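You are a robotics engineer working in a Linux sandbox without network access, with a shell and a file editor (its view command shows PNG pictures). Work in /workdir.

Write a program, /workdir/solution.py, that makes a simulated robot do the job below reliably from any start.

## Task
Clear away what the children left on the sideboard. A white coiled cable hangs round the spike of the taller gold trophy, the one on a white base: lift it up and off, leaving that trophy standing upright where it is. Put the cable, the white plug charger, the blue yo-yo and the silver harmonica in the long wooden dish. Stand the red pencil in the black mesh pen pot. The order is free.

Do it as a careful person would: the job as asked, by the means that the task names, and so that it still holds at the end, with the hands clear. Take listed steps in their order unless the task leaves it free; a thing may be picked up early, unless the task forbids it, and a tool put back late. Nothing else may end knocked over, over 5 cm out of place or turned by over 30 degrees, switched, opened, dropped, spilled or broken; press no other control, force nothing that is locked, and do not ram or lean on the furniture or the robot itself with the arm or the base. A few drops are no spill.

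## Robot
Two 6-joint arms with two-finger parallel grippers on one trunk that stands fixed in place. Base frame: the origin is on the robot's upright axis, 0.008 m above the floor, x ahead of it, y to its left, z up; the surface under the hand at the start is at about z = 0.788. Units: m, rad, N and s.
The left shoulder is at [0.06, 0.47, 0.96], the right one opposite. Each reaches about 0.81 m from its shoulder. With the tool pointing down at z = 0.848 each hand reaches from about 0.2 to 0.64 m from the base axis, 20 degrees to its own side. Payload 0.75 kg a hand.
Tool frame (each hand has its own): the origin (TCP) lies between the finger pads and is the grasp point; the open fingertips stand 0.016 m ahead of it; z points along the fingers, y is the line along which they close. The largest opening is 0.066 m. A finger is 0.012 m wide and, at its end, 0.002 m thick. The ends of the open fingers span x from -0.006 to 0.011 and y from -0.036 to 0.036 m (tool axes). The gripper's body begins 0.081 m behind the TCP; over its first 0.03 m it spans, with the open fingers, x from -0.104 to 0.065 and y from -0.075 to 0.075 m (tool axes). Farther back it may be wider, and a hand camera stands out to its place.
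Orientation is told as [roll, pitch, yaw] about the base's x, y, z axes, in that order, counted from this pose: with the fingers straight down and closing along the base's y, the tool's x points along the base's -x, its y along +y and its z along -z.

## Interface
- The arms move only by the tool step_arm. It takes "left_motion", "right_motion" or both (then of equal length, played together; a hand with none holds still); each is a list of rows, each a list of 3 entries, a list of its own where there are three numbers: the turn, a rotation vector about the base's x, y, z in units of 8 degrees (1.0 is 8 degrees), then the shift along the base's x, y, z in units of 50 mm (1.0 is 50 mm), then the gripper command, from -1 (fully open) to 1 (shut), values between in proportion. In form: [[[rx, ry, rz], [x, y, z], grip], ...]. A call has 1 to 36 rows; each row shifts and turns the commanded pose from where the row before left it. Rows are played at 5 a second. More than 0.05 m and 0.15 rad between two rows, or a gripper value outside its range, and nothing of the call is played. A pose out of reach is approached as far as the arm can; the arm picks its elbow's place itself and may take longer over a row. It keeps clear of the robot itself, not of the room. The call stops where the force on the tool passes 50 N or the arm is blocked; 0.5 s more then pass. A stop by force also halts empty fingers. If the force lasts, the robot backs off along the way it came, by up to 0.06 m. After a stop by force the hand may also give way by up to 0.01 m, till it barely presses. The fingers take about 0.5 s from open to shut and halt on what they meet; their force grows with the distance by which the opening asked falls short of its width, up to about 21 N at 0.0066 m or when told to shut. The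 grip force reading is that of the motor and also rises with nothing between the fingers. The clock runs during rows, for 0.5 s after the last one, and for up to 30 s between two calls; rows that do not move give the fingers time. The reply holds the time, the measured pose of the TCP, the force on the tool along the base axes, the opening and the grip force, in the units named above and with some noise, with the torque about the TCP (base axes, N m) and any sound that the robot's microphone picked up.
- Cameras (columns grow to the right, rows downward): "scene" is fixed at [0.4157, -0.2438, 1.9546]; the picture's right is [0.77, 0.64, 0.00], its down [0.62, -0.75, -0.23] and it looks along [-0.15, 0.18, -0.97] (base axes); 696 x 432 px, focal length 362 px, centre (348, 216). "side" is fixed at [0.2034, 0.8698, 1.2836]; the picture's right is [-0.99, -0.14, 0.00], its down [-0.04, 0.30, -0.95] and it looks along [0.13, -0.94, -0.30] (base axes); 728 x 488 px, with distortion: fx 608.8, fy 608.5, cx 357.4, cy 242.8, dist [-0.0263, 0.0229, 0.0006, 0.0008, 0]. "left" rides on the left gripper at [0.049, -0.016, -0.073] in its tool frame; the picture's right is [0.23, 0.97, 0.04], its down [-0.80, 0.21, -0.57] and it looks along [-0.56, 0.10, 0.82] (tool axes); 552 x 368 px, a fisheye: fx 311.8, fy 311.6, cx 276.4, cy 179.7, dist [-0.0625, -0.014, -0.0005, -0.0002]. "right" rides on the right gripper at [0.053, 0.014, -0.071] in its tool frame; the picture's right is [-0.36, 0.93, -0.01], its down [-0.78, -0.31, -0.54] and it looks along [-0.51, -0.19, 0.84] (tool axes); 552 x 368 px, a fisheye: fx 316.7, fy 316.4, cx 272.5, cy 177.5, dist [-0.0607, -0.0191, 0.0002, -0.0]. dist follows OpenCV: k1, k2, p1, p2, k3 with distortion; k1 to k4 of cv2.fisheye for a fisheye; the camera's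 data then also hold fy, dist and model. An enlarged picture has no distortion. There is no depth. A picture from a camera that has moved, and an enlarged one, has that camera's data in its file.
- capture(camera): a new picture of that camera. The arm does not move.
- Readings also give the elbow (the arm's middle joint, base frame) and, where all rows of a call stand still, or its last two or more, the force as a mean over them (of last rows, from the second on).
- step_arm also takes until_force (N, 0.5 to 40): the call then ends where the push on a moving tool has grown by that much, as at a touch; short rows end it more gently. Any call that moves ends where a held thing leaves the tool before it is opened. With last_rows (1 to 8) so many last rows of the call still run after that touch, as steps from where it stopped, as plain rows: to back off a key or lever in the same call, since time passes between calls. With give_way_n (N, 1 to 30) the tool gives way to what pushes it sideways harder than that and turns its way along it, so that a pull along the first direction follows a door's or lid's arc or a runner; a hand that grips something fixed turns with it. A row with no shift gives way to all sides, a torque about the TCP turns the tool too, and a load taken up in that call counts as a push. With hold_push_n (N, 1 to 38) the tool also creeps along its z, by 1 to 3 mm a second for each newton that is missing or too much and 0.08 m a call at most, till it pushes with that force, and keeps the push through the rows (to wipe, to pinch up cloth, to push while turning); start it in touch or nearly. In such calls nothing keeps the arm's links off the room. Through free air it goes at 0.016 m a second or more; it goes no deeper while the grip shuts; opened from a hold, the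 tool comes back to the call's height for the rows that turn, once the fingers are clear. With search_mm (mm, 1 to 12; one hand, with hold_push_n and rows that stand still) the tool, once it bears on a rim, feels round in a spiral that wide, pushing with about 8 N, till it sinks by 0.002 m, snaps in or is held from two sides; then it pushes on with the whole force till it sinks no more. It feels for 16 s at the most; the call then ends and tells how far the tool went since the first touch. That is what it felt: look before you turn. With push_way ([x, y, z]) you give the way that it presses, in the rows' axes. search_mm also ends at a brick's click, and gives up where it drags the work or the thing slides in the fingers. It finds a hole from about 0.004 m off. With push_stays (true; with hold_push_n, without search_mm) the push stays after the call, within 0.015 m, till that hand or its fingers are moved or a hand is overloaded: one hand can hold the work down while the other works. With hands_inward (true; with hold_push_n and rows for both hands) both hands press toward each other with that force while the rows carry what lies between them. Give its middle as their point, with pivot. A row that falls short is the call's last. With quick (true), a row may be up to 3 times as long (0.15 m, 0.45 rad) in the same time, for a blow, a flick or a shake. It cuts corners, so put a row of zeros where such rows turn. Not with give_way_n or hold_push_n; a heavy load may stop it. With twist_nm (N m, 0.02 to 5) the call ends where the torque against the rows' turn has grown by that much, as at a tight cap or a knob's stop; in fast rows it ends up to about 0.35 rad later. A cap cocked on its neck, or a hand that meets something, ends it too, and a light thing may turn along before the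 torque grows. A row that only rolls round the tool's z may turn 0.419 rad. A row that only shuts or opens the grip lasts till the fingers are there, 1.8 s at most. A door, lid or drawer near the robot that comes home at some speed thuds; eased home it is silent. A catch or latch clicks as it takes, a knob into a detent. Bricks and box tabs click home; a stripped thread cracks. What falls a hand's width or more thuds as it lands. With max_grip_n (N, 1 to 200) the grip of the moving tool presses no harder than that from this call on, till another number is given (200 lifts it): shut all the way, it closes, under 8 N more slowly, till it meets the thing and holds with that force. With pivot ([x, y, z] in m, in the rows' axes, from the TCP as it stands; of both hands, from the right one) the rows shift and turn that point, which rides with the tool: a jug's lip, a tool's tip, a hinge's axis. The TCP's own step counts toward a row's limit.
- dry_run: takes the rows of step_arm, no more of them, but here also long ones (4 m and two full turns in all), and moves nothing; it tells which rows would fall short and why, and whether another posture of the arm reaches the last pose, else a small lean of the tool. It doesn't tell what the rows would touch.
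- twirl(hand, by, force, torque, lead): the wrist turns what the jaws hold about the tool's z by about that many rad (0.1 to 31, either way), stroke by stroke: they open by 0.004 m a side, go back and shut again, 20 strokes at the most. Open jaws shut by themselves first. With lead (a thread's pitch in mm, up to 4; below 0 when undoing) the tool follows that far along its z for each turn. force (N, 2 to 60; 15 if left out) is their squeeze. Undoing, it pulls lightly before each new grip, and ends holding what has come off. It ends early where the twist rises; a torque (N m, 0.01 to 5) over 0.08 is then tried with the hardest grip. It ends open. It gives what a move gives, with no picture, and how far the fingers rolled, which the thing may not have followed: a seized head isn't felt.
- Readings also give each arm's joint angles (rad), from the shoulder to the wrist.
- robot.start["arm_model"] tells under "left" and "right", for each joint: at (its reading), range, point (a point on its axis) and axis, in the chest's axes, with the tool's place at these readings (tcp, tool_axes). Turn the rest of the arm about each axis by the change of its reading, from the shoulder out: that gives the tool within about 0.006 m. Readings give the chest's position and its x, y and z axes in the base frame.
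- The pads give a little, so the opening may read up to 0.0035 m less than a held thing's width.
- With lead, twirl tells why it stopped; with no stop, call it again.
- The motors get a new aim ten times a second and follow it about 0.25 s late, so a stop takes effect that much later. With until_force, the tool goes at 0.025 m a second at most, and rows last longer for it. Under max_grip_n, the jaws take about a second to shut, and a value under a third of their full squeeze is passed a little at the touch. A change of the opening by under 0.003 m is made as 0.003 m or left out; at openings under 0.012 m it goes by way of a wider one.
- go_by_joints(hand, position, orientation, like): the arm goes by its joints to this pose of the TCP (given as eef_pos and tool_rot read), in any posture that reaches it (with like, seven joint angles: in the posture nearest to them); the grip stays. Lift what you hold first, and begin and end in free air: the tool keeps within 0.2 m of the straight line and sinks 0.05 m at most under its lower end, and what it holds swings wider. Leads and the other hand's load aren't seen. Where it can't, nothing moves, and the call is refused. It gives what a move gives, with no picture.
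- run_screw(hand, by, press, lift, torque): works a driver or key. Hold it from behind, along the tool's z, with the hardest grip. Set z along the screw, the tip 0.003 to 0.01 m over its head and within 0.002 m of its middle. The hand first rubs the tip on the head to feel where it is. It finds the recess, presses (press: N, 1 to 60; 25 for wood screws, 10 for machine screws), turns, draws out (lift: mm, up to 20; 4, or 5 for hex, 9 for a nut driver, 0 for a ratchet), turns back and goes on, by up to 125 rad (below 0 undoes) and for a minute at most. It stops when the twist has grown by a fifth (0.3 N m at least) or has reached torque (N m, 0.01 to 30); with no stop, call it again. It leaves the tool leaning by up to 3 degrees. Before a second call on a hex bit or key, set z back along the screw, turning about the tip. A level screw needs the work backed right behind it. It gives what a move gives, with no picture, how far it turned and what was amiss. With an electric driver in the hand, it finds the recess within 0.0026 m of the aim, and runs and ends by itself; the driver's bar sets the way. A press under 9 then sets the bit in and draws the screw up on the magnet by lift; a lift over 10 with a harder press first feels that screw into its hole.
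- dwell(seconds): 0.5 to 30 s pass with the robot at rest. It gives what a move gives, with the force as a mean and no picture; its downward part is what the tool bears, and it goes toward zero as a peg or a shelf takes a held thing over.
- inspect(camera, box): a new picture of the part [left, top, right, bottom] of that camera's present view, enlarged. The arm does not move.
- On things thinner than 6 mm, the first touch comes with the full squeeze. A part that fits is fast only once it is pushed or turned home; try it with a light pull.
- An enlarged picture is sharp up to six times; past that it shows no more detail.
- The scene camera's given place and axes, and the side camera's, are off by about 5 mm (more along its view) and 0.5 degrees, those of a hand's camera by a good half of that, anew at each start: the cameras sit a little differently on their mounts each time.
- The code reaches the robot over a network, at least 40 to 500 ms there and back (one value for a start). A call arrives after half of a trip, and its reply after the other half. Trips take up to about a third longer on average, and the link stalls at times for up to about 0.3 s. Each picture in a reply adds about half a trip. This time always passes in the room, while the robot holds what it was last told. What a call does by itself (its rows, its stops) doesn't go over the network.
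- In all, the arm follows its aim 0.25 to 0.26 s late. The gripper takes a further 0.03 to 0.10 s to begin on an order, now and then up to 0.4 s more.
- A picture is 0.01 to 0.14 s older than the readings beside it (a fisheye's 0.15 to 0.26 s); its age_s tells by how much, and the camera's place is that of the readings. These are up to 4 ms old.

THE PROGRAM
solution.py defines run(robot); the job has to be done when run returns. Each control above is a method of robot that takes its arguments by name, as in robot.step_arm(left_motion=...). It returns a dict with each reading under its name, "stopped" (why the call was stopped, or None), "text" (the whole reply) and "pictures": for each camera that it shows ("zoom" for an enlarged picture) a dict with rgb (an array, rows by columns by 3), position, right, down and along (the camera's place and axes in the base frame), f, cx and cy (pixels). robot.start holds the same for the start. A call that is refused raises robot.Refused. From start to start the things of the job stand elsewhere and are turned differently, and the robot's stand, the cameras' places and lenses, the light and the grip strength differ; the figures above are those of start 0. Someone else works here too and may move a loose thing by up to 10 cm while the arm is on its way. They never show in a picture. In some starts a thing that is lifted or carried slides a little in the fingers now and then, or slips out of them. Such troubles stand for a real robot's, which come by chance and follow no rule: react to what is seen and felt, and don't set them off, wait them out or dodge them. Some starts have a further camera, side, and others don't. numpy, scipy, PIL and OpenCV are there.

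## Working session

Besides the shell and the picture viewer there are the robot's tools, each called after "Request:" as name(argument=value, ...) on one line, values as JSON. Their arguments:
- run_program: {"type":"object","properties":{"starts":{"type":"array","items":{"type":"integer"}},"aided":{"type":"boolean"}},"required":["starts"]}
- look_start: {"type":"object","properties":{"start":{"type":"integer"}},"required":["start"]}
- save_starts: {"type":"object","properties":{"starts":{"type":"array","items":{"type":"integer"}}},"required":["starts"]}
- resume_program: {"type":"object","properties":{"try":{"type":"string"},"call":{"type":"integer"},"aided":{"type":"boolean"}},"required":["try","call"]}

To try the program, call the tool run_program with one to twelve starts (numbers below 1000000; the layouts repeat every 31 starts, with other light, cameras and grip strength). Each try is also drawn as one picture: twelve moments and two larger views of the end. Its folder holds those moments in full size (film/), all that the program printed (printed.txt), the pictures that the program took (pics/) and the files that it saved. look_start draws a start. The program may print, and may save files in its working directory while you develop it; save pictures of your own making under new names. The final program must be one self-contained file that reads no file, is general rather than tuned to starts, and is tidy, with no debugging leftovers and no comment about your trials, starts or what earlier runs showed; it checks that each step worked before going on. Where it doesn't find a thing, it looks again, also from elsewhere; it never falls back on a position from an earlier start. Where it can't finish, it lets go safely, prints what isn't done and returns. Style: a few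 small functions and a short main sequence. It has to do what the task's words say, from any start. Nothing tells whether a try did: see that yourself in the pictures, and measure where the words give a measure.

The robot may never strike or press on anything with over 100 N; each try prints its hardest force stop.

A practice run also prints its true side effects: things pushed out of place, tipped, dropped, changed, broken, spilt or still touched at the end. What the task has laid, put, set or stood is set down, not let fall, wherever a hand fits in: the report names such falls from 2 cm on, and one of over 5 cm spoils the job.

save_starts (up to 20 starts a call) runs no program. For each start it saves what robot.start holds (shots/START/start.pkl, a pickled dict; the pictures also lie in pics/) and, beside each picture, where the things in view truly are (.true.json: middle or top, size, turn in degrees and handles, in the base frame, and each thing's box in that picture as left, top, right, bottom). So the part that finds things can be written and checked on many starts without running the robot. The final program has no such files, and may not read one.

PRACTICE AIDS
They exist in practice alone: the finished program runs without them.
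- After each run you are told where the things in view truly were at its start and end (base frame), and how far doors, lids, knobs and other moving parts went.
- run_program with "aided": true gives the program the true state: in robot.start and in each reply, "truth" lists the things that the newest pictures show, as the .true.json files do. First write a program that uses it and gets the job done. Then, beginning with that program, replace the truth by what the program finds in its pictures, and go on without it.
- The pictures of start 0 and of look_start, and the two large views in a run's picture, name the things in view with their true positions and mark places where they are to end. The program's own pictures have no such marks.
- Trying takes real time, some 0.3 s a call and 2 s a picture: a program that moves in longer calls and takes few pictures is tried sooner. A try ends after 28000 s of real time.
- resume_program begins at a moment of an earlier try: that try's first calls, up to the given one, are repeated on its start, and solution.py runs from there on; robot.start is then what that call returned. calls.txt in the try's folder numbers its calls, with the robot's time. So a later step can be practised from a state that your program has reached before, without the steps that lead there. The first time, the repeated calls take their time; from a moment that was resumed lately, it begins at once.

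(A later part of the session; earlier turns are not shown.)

View /workdir/view/m1.png

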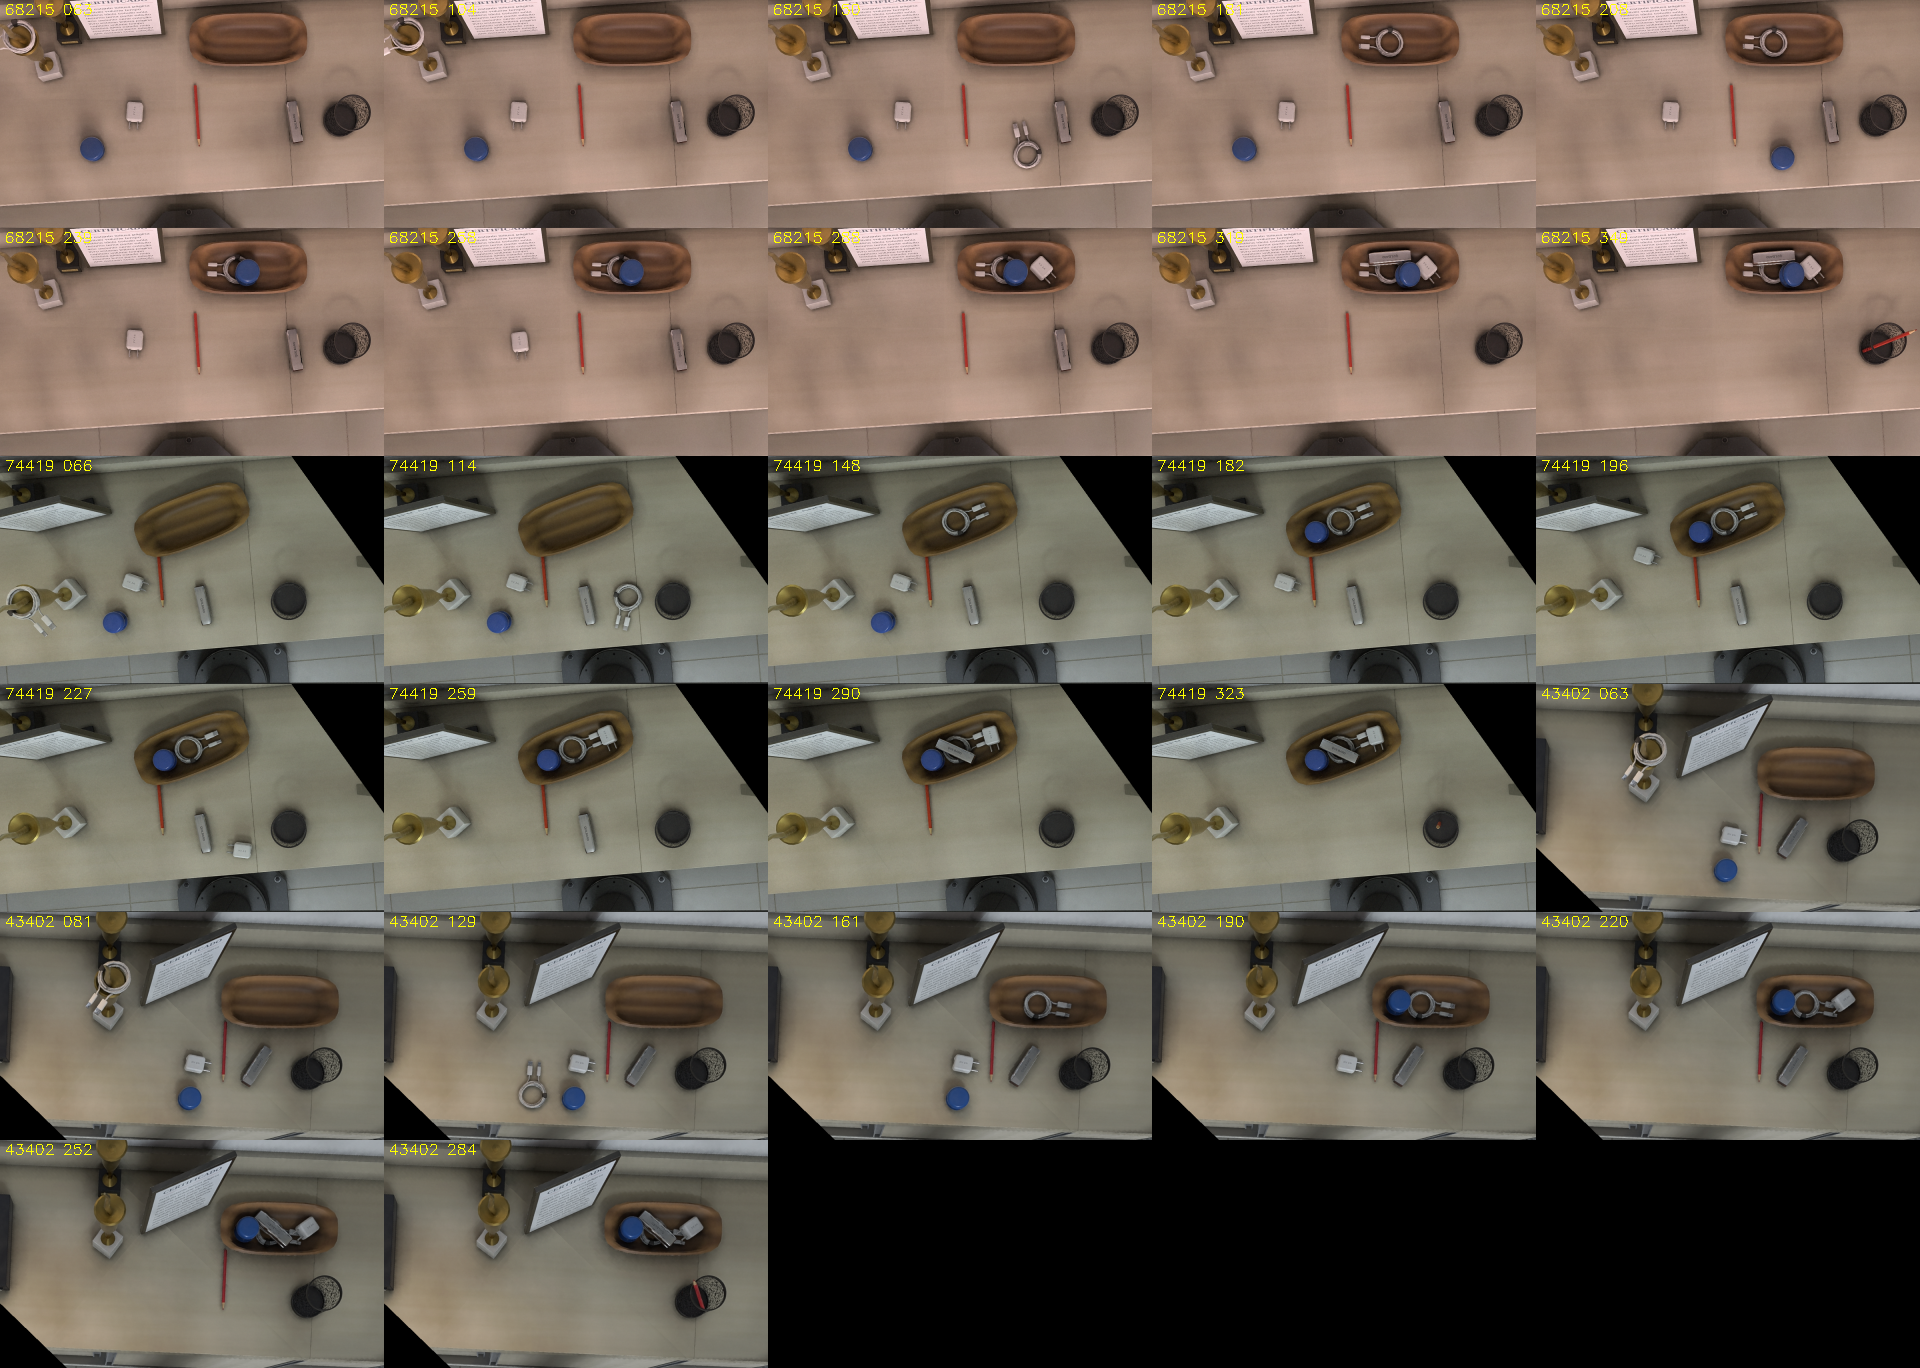

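```bash
cd /workdir/runs/018_start68215; ls; ls pics | grep png | sed -n '60,112p' | tr '\n' ' '; echo; ls pics | grep png | sed -n '225,265p' | tr '\n' ' '; echo; head -c 600 calls.txt; echo; wc -l calls.txt; cat pics/090_*.json | head -c 800; cat /workdir/src/e_arm.py
```

```text
calls.txt
film
film.png
pics
printed.txt
solution.py
212_zoom.png 217_right.png 229_scene.png 231_right.png 239_scene.png 240_zoom.png 241_zoom.png 242_zoom.png 243_zoom.png 248_left.png 258_scene.png 259_zoom.png 260_zoom.png 261_zoom.png 262_zoom.png 266_right.png 278_scene.png 280_right.png 288_scene.png 289_zoom.png 290_zoom.png 291_zoom.png 292_zoom.png 296_right.png 309_scene.png 311_right.png 319_scene.png 320_zoom.png 321_zoom.png 322_zoom.png 323_zoom.png 327_right.png 338_scene.png 340_right.png 341_scene.png 349_scene.png 350_zoom.png 351_zoom.png 352_zoom.png 353_zoom.png 

1 1.2 s step_arm
2 5.3 s step_arm
3 6.6 s step_arm
4 10.7 s step_arm
5 10.9 s capture
6 11.2 s inspect
7 11.4 s inspect
8 11.7 s inspect
9 11.9 s inspect
10 25.2 s step_arm
11 26.4 s dwell
12 26.6 s capture
13 29.8 s step_arm
14 31.0 s dwell
15 31.1 s capture
16 35.0 s step_arm
17 36.1 s dwell
18 36.3 s capture
19 41.1 s step_arm
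20 42.3 s dwell
21 42.5 s capture
22 45.5 s step_arm
23 46.6 s dwell
24 46.8 s capture
25 52.8 s step_arm
26 54.0 s dwell
27 54.2 s capture
28 60.5 s step_arm
29 63.6 s step_arm
30 64.8 s dwell
31 65.0 s capture
32 67.6 s step_arm
33 68.8 s dwell
34 69.0 s capture
35 
317 calls.txt
{"position": [0.5726, 0.4285, 1.1492], "right": [-0.3796, -0.8724, 0.3079], "down": [-0.9218, 0.3851, -0.0455], "along": [-0.0789, -0.301, -0.9504], "f": 326.7, "cx": 268.8, "cy": 183.9, "fy": 326.5, "dist": [-0.0783, -0.0184, 0.0001, -0.0012], "model": "fisheye", "age_s": 0.253}# ---------------------------------------------------------------- The arms

UPPER_ARM, CRANK, FOREARM, HAND = np.hypot(0.3, 0.06), np.arctan2(0.06, 0.3), 0.3, 0.2
LOWEST, HIGHEST = np.array([[-2.0, -1.7, 0.53, -2.85, 0.25, -2.9], [2.0, 1.19, 2.85, 2.85, 2.1, 2.9]])
SHOULDERS = {"left": np.array([0.06, 0.47, 0.96]), "right": np.array([0.06, -0.47, 0.96])}
WIDEST = 0.066
FINGERTIPS = np.array([3, 0, 16]) * MM
# Balls (x, y, z, radius; tool axes) that fill a shut finger and, with some room to spare, the gripper's body.
FINGER = MM * np.array([[0, 1.5, 14, 2], [7, 1.5, 14, 2], [-2, 3, 7, 3], [8, 3, 7, 3], [-4, 5, 0, 4], [8, 5, 0, 4],
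                        [-6, 8, -10, 6], [9, 8, -10, 6], [-9, 11, -22, 8], [10, 11, -22, 8],
                        [-15, 16, -40, 12], [14, 16, -40, 12], [-12, 18, -60, 13], [8, 18, -60, 13]])
BODY = MM * np.array([[x, y, -85, 27] for x in (-16, 4) for y in (-60, -30, 0, 30, 60)]
                     + [[-86, 0, -112, 42], [-50, 0, -120, 28], [-10, 0, -118, 46], [0, 0, -155, 52], [0, 0, -200, 50]])


def chain(joints):
    """The TCP's place and axes, the elbow and the wrist, all counted from the shoulder."""
    yaw, lift, bend, *wrist_joints = np.moveaxis(joints, -1, 0)
    elbow = UPPER_ARM * turn("zy", yaw, lift + CRANK)[..., 2]
    forearm = turn("zy", yaw, lift + bend)
    wrist = elbow + FOREARM * forearm[..., 2]
    axes = forearm @ turn("zyz", *wrist_joints)
    return wrist + HAND * axes[..., 2], axes, elbow, wrist


def solve(place, axes):
    """The joints for a TCP pose counted from the shoulder. Out of reach, the elbow passes its limit."""
    x, y, z = np.moveaxis(place - HAND * axes[..., 2], -1, 0)
    stretch = (x * x + y * y + z * z - UPPER_ARM ** 2 - FOREARM ** 2) / (2 * UPPER_ARM * FOREARM)
    yaw, bend = np.arctan2(y, x), np.arccos(np.clip(stretch, -1, 1))
    lift = np.arctan2(np.hypot(x, y), z) - np.arctan2(FOREARM * np.sin(bend), UPPER_ARM + FOREARM * np.cos(bend))
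    hand = np.swapaxes(turn("zy", yaw, lift + bend), -1, -2) @ axes
    return vectors(yaw, lift - CRANK, bend + CRANK - excess(stretch, 1), np.arctan2(hand[..., 1, 2], hand[..., 0, 2]),
                   np.arccos(np.clip(hand[..., 2, 2], -1, 1)), np.arctan2(hand[..., 2, 1], -hand[..., 2, 0]))


def lead(joints, sense):
    """How far the command must lie ahead of joints that move in the given sense: sag and friction."""
    _, axes, elbow, wrist = chain(joints * [0, 1, 1, 1, 1, 1])
    on_shoulder, on_elbow = wrist[0] + 0.05 * axes[0, 2], wrist[0] - elbow[0] + 0.07 * axes[0, 2]
    friction = np.array([0.18, 0.15 + 2.1 * on_shoulder, 0.43, 0.24, 0.2, 0.2])
    return np.radians(sense * friction - [0, 2.95 * on_shoulder, 1.3 * on_elbow, 0, 0, 0])


def steps_of(joints):
    """The TCP's turns and shifts between successive rows of joints."""
    places, axes, *_ = chain(np.array(joints))
    return Rotation.from_matrix(axes[1:] @ np.swapaxes(axes[:-1], 1, 2)).as_rotvec(), np.diff(places, axis=0)


class Arm:
    """One arm: where it truly is, and moves that make up for its soft joints."""

    def __init__(self, robot, side):
        self.robot, self.side, self.reply = robot, side, robot.start
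        self.sign = 1 if side == "left" else -1
        self.shoulder = SHOULDERS[side]
        self.errors = np.zeros(15)  # of the joints, the shoulder's place, and the camera's place and turn
        self.command, self.sense = self.joints + lead(self.joints, 0), np.zeros(6)
        self.opening, self.trail = WIDEST, []
        self.picture = robot.start["pictures"][side]
        (place, axes, *_), (eye, camera) = chain(self.joints), camera_frame(self.picture)
        self.mount = (eye - place - self.shoulder) @ axes, axes.T @ camera
        self.parked = solve(np.array([0.02, -0.22 * self.sign, 0.09]), turn("zy", -1.48 * self.sign, np.pi))

    @property
    def joints(self):
        axes = turn("zyxy", *self.reply[self.side + "_tool_rot"][::-1], np.pi)
        return solve(self.reply[self.side + "_eef_pos"] - self.shoulder, axes)

    @property
    def width(self):
        return self.reply[self.side + "_gripper_width"]

    @property
    def holds(self):
        """Whether the shut fingers have anything between them."""
        return MM < self.width < WIDEST - MM

    @property
    def place(self):
        return self.tool(self.joints)[0]

    def tool(self, joints):
        """The true place and axes of the TCP at these joint readings."""
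        place, axes, *_ = chain(joints + self.errors[:6])
        return place + self.shoulder + self.errors[6:9], axes

    def joints_for(self, place, axes):
        return solve(place - self.shoulder - self.errors[6:9], axes) - self.errors[:6]

    def camera(self, joints):
        place, axes = self.tool(joints)
        return place + axes @ (self.mount[0] + self.errors[9:12]), axes @ turn("xyz", *self.errors[12:]) @ self.mount[1]

    def fingers(self, opening):
        spread = np.multiply.outer(opening, [[0, 0.5, 0]])
        return np.concatenate([(FINGER[:, :3] + spread) * [1, side, 1] for side in (1, -1)], axis=-2)

    def blind_spots(self, opening):
        """The mask of the hand camera's picture that the fingers and the lens's rim hide."""
        size = self.picture["rgb"].shape[:2]
        skin = (FINGER[:, 3, None, None] + 2 * MM) * np.vstack([np.eye(3), -np.eye(3)])
        hulls = [(half[:, None] + skin)[:-2].reshape(-1, 3) for half in np.split(self.fingers(opening), 2)]
        mask = paint(size, [lens(self.picture, (hull - self.mount[0]) @ self.mount[1]) for hull in hulls])
        return grow(mask, 3) | (length(vectors(*np.indices(size)) - np.divide(size, 2)) > 0.53 * size[1])

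    def balls(self, joints, opening):
        """Middles and radii of balls that fill the fingers, the gripper, its camera and the arm."""
        place, axes, elbow, wrist = chain(joints + self.errors[:6])
        body = np.vstack([BODY, np.r_[self.mount[0] - 0.005 * self.mount[1][:, 2], 0.017]])
        links = [elbow + share * (wrist - elbow) for share in np.arange(0, 0.9, 0.11)] + [0.6 * elbow, 0.8 * elbow]
        middles = np.concatenate([placed(self.fingers(opening), place, axes), placed(body[:, :3], place, axes),
                                  np.stack(links, axis=-2)], axis=-2)
        radii = np.r_[FINGER[:, 3], FINGER[:, 3], body[:, 3], [0.042] * len(links)]
        return middles + self.shoulder + self.errors[6:9], radii

    def gaps(self, room, joints, opening, without=None):
        """The gap between each of those balls and the nearest thing, the table or the robot itself."""
        points, radii = self.balls(joints, opening)
        x, y, z = np.moveaxis(points, -1, 0)
        table = z - room.table + np.where(radii < 7 * MM, 0.012, 0)  # fingertips may touch it
        trunk = np.maximum(x - 0.18, np.minimum(z - 0.87, self.sign * y + 0.12))
        base = np.maximum(length(points[..., :2] - self.shoulder[:2]) - 0.09, z - 1.0)
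        return np.minimum.reduce([room.distance(points, without), table, trunk, base]) - radii

    def play(self, steps):
        """Send rows of turns and shifts. True if all of them were played."""
        rows = [[(spin / np.radians(8)).tolist(), (shift / 0.05).tolist(), 1 - 2 * self.opening / WIDEST]
                for spin, shift in steps]
        for first in range(0, len(rows), 36):
            try:
                self.reply = self.robot.step_arm(**{self.side + "_motion": rows[first:first + 36]})
            except self.robot.Refused:
                return False
            if self.reply["stopped"] or "out of reach" in self.reply["text"]:
                return False
        return True

    def follow(self, path, touching=False):
        """Go through these joints, one set a row. True if nothing stopped the arm."""
        commands = [self.command]
        for joints, step in zip(path, np.diff(path, axis=0, prepend=[self.joints])):
            self.sense = np.clip(self.sense + step / 0.001, -1, 1)
            aim = joints + lead(joints, self.sense)
            turns, shifts = steps_of(np.linspace(commands[-1], aim, 9))
            parts = int(8 * max(length(turns).max() / 0.135, length(shifts).max() / 0.045)) + 1
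            commands += list(np.linspace(commands[-1], aim, parts + 1)[1:])
        if not self.play(zip(*steps_of(commands))):
            self.command = self.joints + lead(self.joints, 0)
            return False
        # Rows are relative, so a miss in free air tells that the command lies elsewhere than it was thought to.
        self.command = commands[-1] + (0 if touching else 0.4) * (self.joints - path[-1])
        return True

    def swing(self, joints, pace=1.0):
        """Go to these joints, turning each one evenly, with a soft start and end."""
        self.trail.append(self.joints)
        turns, shifts = steps_of(np.linspace(self.joints, joints, 9))
        count = int(max(length(turns).sum() / 0.095, length(shifts).sum() / 0.03) / pace) + 2
        share = np.linspace(0, 1, count + 1)[1:, None]
        return self.follow(self.joints + (share - 0.07 * np.sin(2 * np.pi * share)) * (joints - self.joints))

    def slide(self, place, axes, stages=1, touching=False):
        """Go straight to this pose, in stages that each correct the last. False if something is in the way."""
        start, start_axes = self.tool(self.joints)
        spin = Rotation.from_matrix(axes @ start_axes.T).as_rotvec()
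        count = int(max(length(place - start) / 0.009, length(spin) / 0.05) / stages) + 1
        for shares in np.linspace(0, 1, stages * count + 1)[1:].reshape(stages, count, 1):
            places = start + shares * (place - start)
            path = self.joints_for(places, Rotation.from_rotvec(shares * spin).as_matrix() @ start_axes)
            path = np.unwrap([self.joints, *path], axis=0)[1:]
            may_touch = touching and shares[-1] == 1
            played = self.follow(np.clip(path, LOWEST - 0.1, HIGHEST + 0.03), may_touch)
            if not played or length(self.place - places[-1]) > (0.009 if may_touch else 0.014):
                return False
        return True

    def grip(self, opening):
        self.opening = float(np.clip(opening, 0, WIDEST))
        self.play(np.zeros((2, 2, 3)))

    def fold(self):
        """Draw the hand straight back to the shoulder, then park it over the robot's own deck."""
        yaw = self.joints[0]
        self.swing(solve(np.array([0.2 * np.cos(yaw), 0.2 * np.sin(yaw), 0.18]), turn("y", np.pi)))
        self.swing(self.parked)

    def look(self, room):
        self.reply = self.robot.dwell(seconds=0.5)
        picture, joints = self.robot.capture(camera=self.side)["pictures"][self.side], self.joints
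        return View(picture, lambda: self.camera(joints), self.blind_spots(self.width), room.table_points())


def strain(joints, margin=0.0):
    """By how much joints lie outside their range."""
    return (excess(joints + margin - HIGHEST) + excess(LOWEST + margin - joints)).sum(axis=-1)


def route(room, arm, start, goal, load=None, margin=0.02):
    """Joint waypoints from start to goal that keep clear of everything, or None.

    A load is the name of the held thing and its corners in tool axes; it is kept over the table."""
    def clearance(joints):
        gap = arm.gaps(room, joints, WIDEST if load is None else arm.width, load and load[0]).min(axis=-1)
        if load:
            corners = placed(load[1], *arm.tool(joints))
            gap = np.minimum.reduce([gap, room.distance(corners, load[0]).min(axis=-1),
                                     corners[..., 2].min(axis=-1) - room.table, room.depth(corners).mean(axis=-1)])
        return gap

    def is_free(first, second):
        joints = np.linspace(first, second, int(length((second - first) * levers) / 0.008) + 2)
        needed = (ends + 0.2 * length((joints[:, None] - nodes[:2]) * levers)).min(axis=1)
        return (clearance(joints) > np.minimum(needed, margin)).all()

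    levers = np.array([0.55, 0.55, 0.4, 0.2, 0.22, 0.12])
    scatter = RANDOM.normal(size=(500, 6)) * RANDOM.uniform(0.05, 0.6, (500, 1))
    nodes = start + RANDOM.random((500, 1)) * (goal - start) + scatter
    usable = (strain(nodes) == 0) & (clearance(nodes) > margin + 0.005)
    nodes = np.vstack([start, goal, *arm.trail[-12:], nodes[usable][:150]])
    ends = clearance(nodes[:2]) - 2 * MM
    costs, cleared = length((nodes[:, None] - nodes) * levers) + 0.05, set()
    for _ in range(400):
        before = dijkstra(costs, indices=1, return_predecessors=True)[1]
        if before[0] < 0:
            break
        way = [0]
        while way[-1] != 1:
            way.append(before[way[-1]])
        untried = [leg for leg in zip(way, way[1:]) if leg not in cleared]
        blocked = next((leg for leg in untried if not is_free(*nodes[list(leg)])), None)
        if blocked is None:
            return nodes[way[1:]]
        cleared.update(zip(way, way[1:way.index(blocked[1])]))
        costs[blocked] = costs[blocked[::-1]] = np.inf
    return None


def travel(room, arm, goal, load=None, margin=0.02):
    """Take the arm to these joints by a clear way. True if it got there."""
    for room_to_spare in (margin, margin / 2):
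        way = route(room, arm, arm.joints, goal, load, room_to_spare)
        if way is not None:
            return all(arm.swing(joints, 0.7 if load else 1.0) for joints in way)
    return False


def park(room, arm):
    """Take the arm out of the scene camera's way."""
    for _ in range(3):
        if abs(arm.joints - arm.parked).max() < 0.1 or travel(room, arm, arm.parked):
            return
        place, axes = arm.tool(arm.joints)
        arm.slide(place + 0.02 * (UP - axes[:, 2]), axes)
```

```bash
cd /workdir/runs; for r in 018_start68215 018_start74419 018_start43402 018_start40301 018_start49605; do echo == $r; ls $r/pics | grep png | grep -v zoom | sed 's/.png//' | awk -F_ '$1>55' | tr '\n' ' '; echo; done; cmp /workdir/solution.py /workdir/dev/final_v1.py && echo same
```

```text
== 018_start68215
056_right 060_right 063_scene 073_left 078_left 082_left 088_scene 090_left 104_scene 112_left 116_left 120_left 125_scene 127_left 150_scene 159_right 171_scene 173_right 181_scene 190_left 208_scene 217_right 229_scene 231_right 239_scene 248_left 258_scene 266_right 278_scene 280_right 288_scene 296_right 309_scene 311_right 319_scene 327_right 338_scene 340_right 341_scene 349_scene 
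== 018_start74419
058_right 062_right 066_scene 076_left 081_left 086_left 090_scene 092_left 114_scene 125_right 137_scene 139_right 148_scene 159_left 171_scene 173_left 182_scene 193_right 196_scene 207_left 227_scene 238_right 249_scene 251_right 259_scene 269_right 280_scene 282_right 290_scene 300_right 312_scene 314_right 315_scene 323_scene 
== 018_start43402
059_right 063_scene 071_left 074_left 078_left 081_scene 090_left 095_left 098_left 102_scene 104_left 129_scene 139_right 151_scene 153_right 161_scene 170_right 180_scene 182_right 190_scene 199_right 210_scene 212_right 220_scene 228_right 241_scene 243_right 252_scene 260_right 272_scene 274_right 275_scene 284_scene 
== 018_start40301
059_right 063_right 067_scene 078_left 083_left 087_left 091_scene 093_left 117_scene 128_right 139_scene 141_right 150_scene 161_left 173_scene 175_left 183_scene 194_left 213_scene 224_right 236_scene 238_right 247_scene 257_right 268_scene 270_right 278_scene 288_right 300_scene 302_right 303_scene 312_scene 
== 018_start49605
058_right 062_right 066_right 070_scene 081_left 086_left 091_left 095_scene 097_left 123_scene 134_right 145_scene 147_right 156_scene 166_right 177_scene 179_right 188_scene 198_right 209_scene 211_right 219_scene 229_right 240_scene 242_right 250_scene 260_left 272_scene 274_left 275_scene 284_scene 
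same
```

```bash
cd /workdir && python3 - <<'E'
import cv2,numpy as np
L=[('68215',x) for x in '073_left 078_left 082_left 090_left 112_left 116_left 120_left 127_left 248_left 266_right'.split()]+[('74419','193_right'),('74419','207_left')]+[('43402',x) for x in '071_left 074_left 078_left 090_left'.split()]
ims=[]
for r,n in L:
    im=cv2.resize(cv2.imread(f'runs/018_start{r}/pics/{n}.png'),(480,320),interpolation=cv2.INTER_AREA); cv2.putText(im,r+' '+n,(4,16),0,.55,(0,255,255),1); ims.append(im)
cv2.imwrite('view/m2.png',np.vstack([np.hstack(ims[i:i+4]) for i in range(0,16,4)]))
E
sed -n '78,100p;218,236p' runs/018_start68215/calls.txt | tr '\n' ';'; ls runs/018_start68215/film
```

```text
78 190.8 s step_arm;79 193.0 s step_arm;80 200.9 s step_arm;81 202.2 s step_arm;82 202.4 s capture;83 202.6 s inspect;84 202.9 s inspect;85 203.1 s inspect;86 203.4 s inspect;87 211.9 s step_arm;88 213.1 s dwell;89 213.2 s capture;90 221.3 s step_arm;91 222.8 s step_arm;92 224.0 s dwell;93 224.1 s capture;94 228.2 s step_arm;95 229.3 s dwell;96 229.5 s capture;97 243.9 s step_arm;98 250.3 s step_arm;99 253.6 s step_arm;100 253.7 s capture;218 513.0 s step_arm;219 514.0 s step_arm;220 515.8 s step_arm;221 517.0 s step_arm;222 519.1 s step_arm;223 523.9 s step_arm;224 524.0 s capture;225 524.3 s inspect;226 524.5 s inspect;227 524.8 s inspect;228 525.1 s inspect;229 542.5 s step_arm;230 548.7 s step_arm;231 549.9 s dwell;232 550.1 s capture;233 551.5 s step_arm;234 552.6 s step_arm;235 553.7 s step_arm;236 554.8 s step_arm;00_0s.png
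01_36s.png
02_73s.png
03_135s.png
04_188s.png
05_254s.png
06_314s.png
07_408s.png
08_524s.png
09_622s.png
10_687s.png
11_705s.png
```

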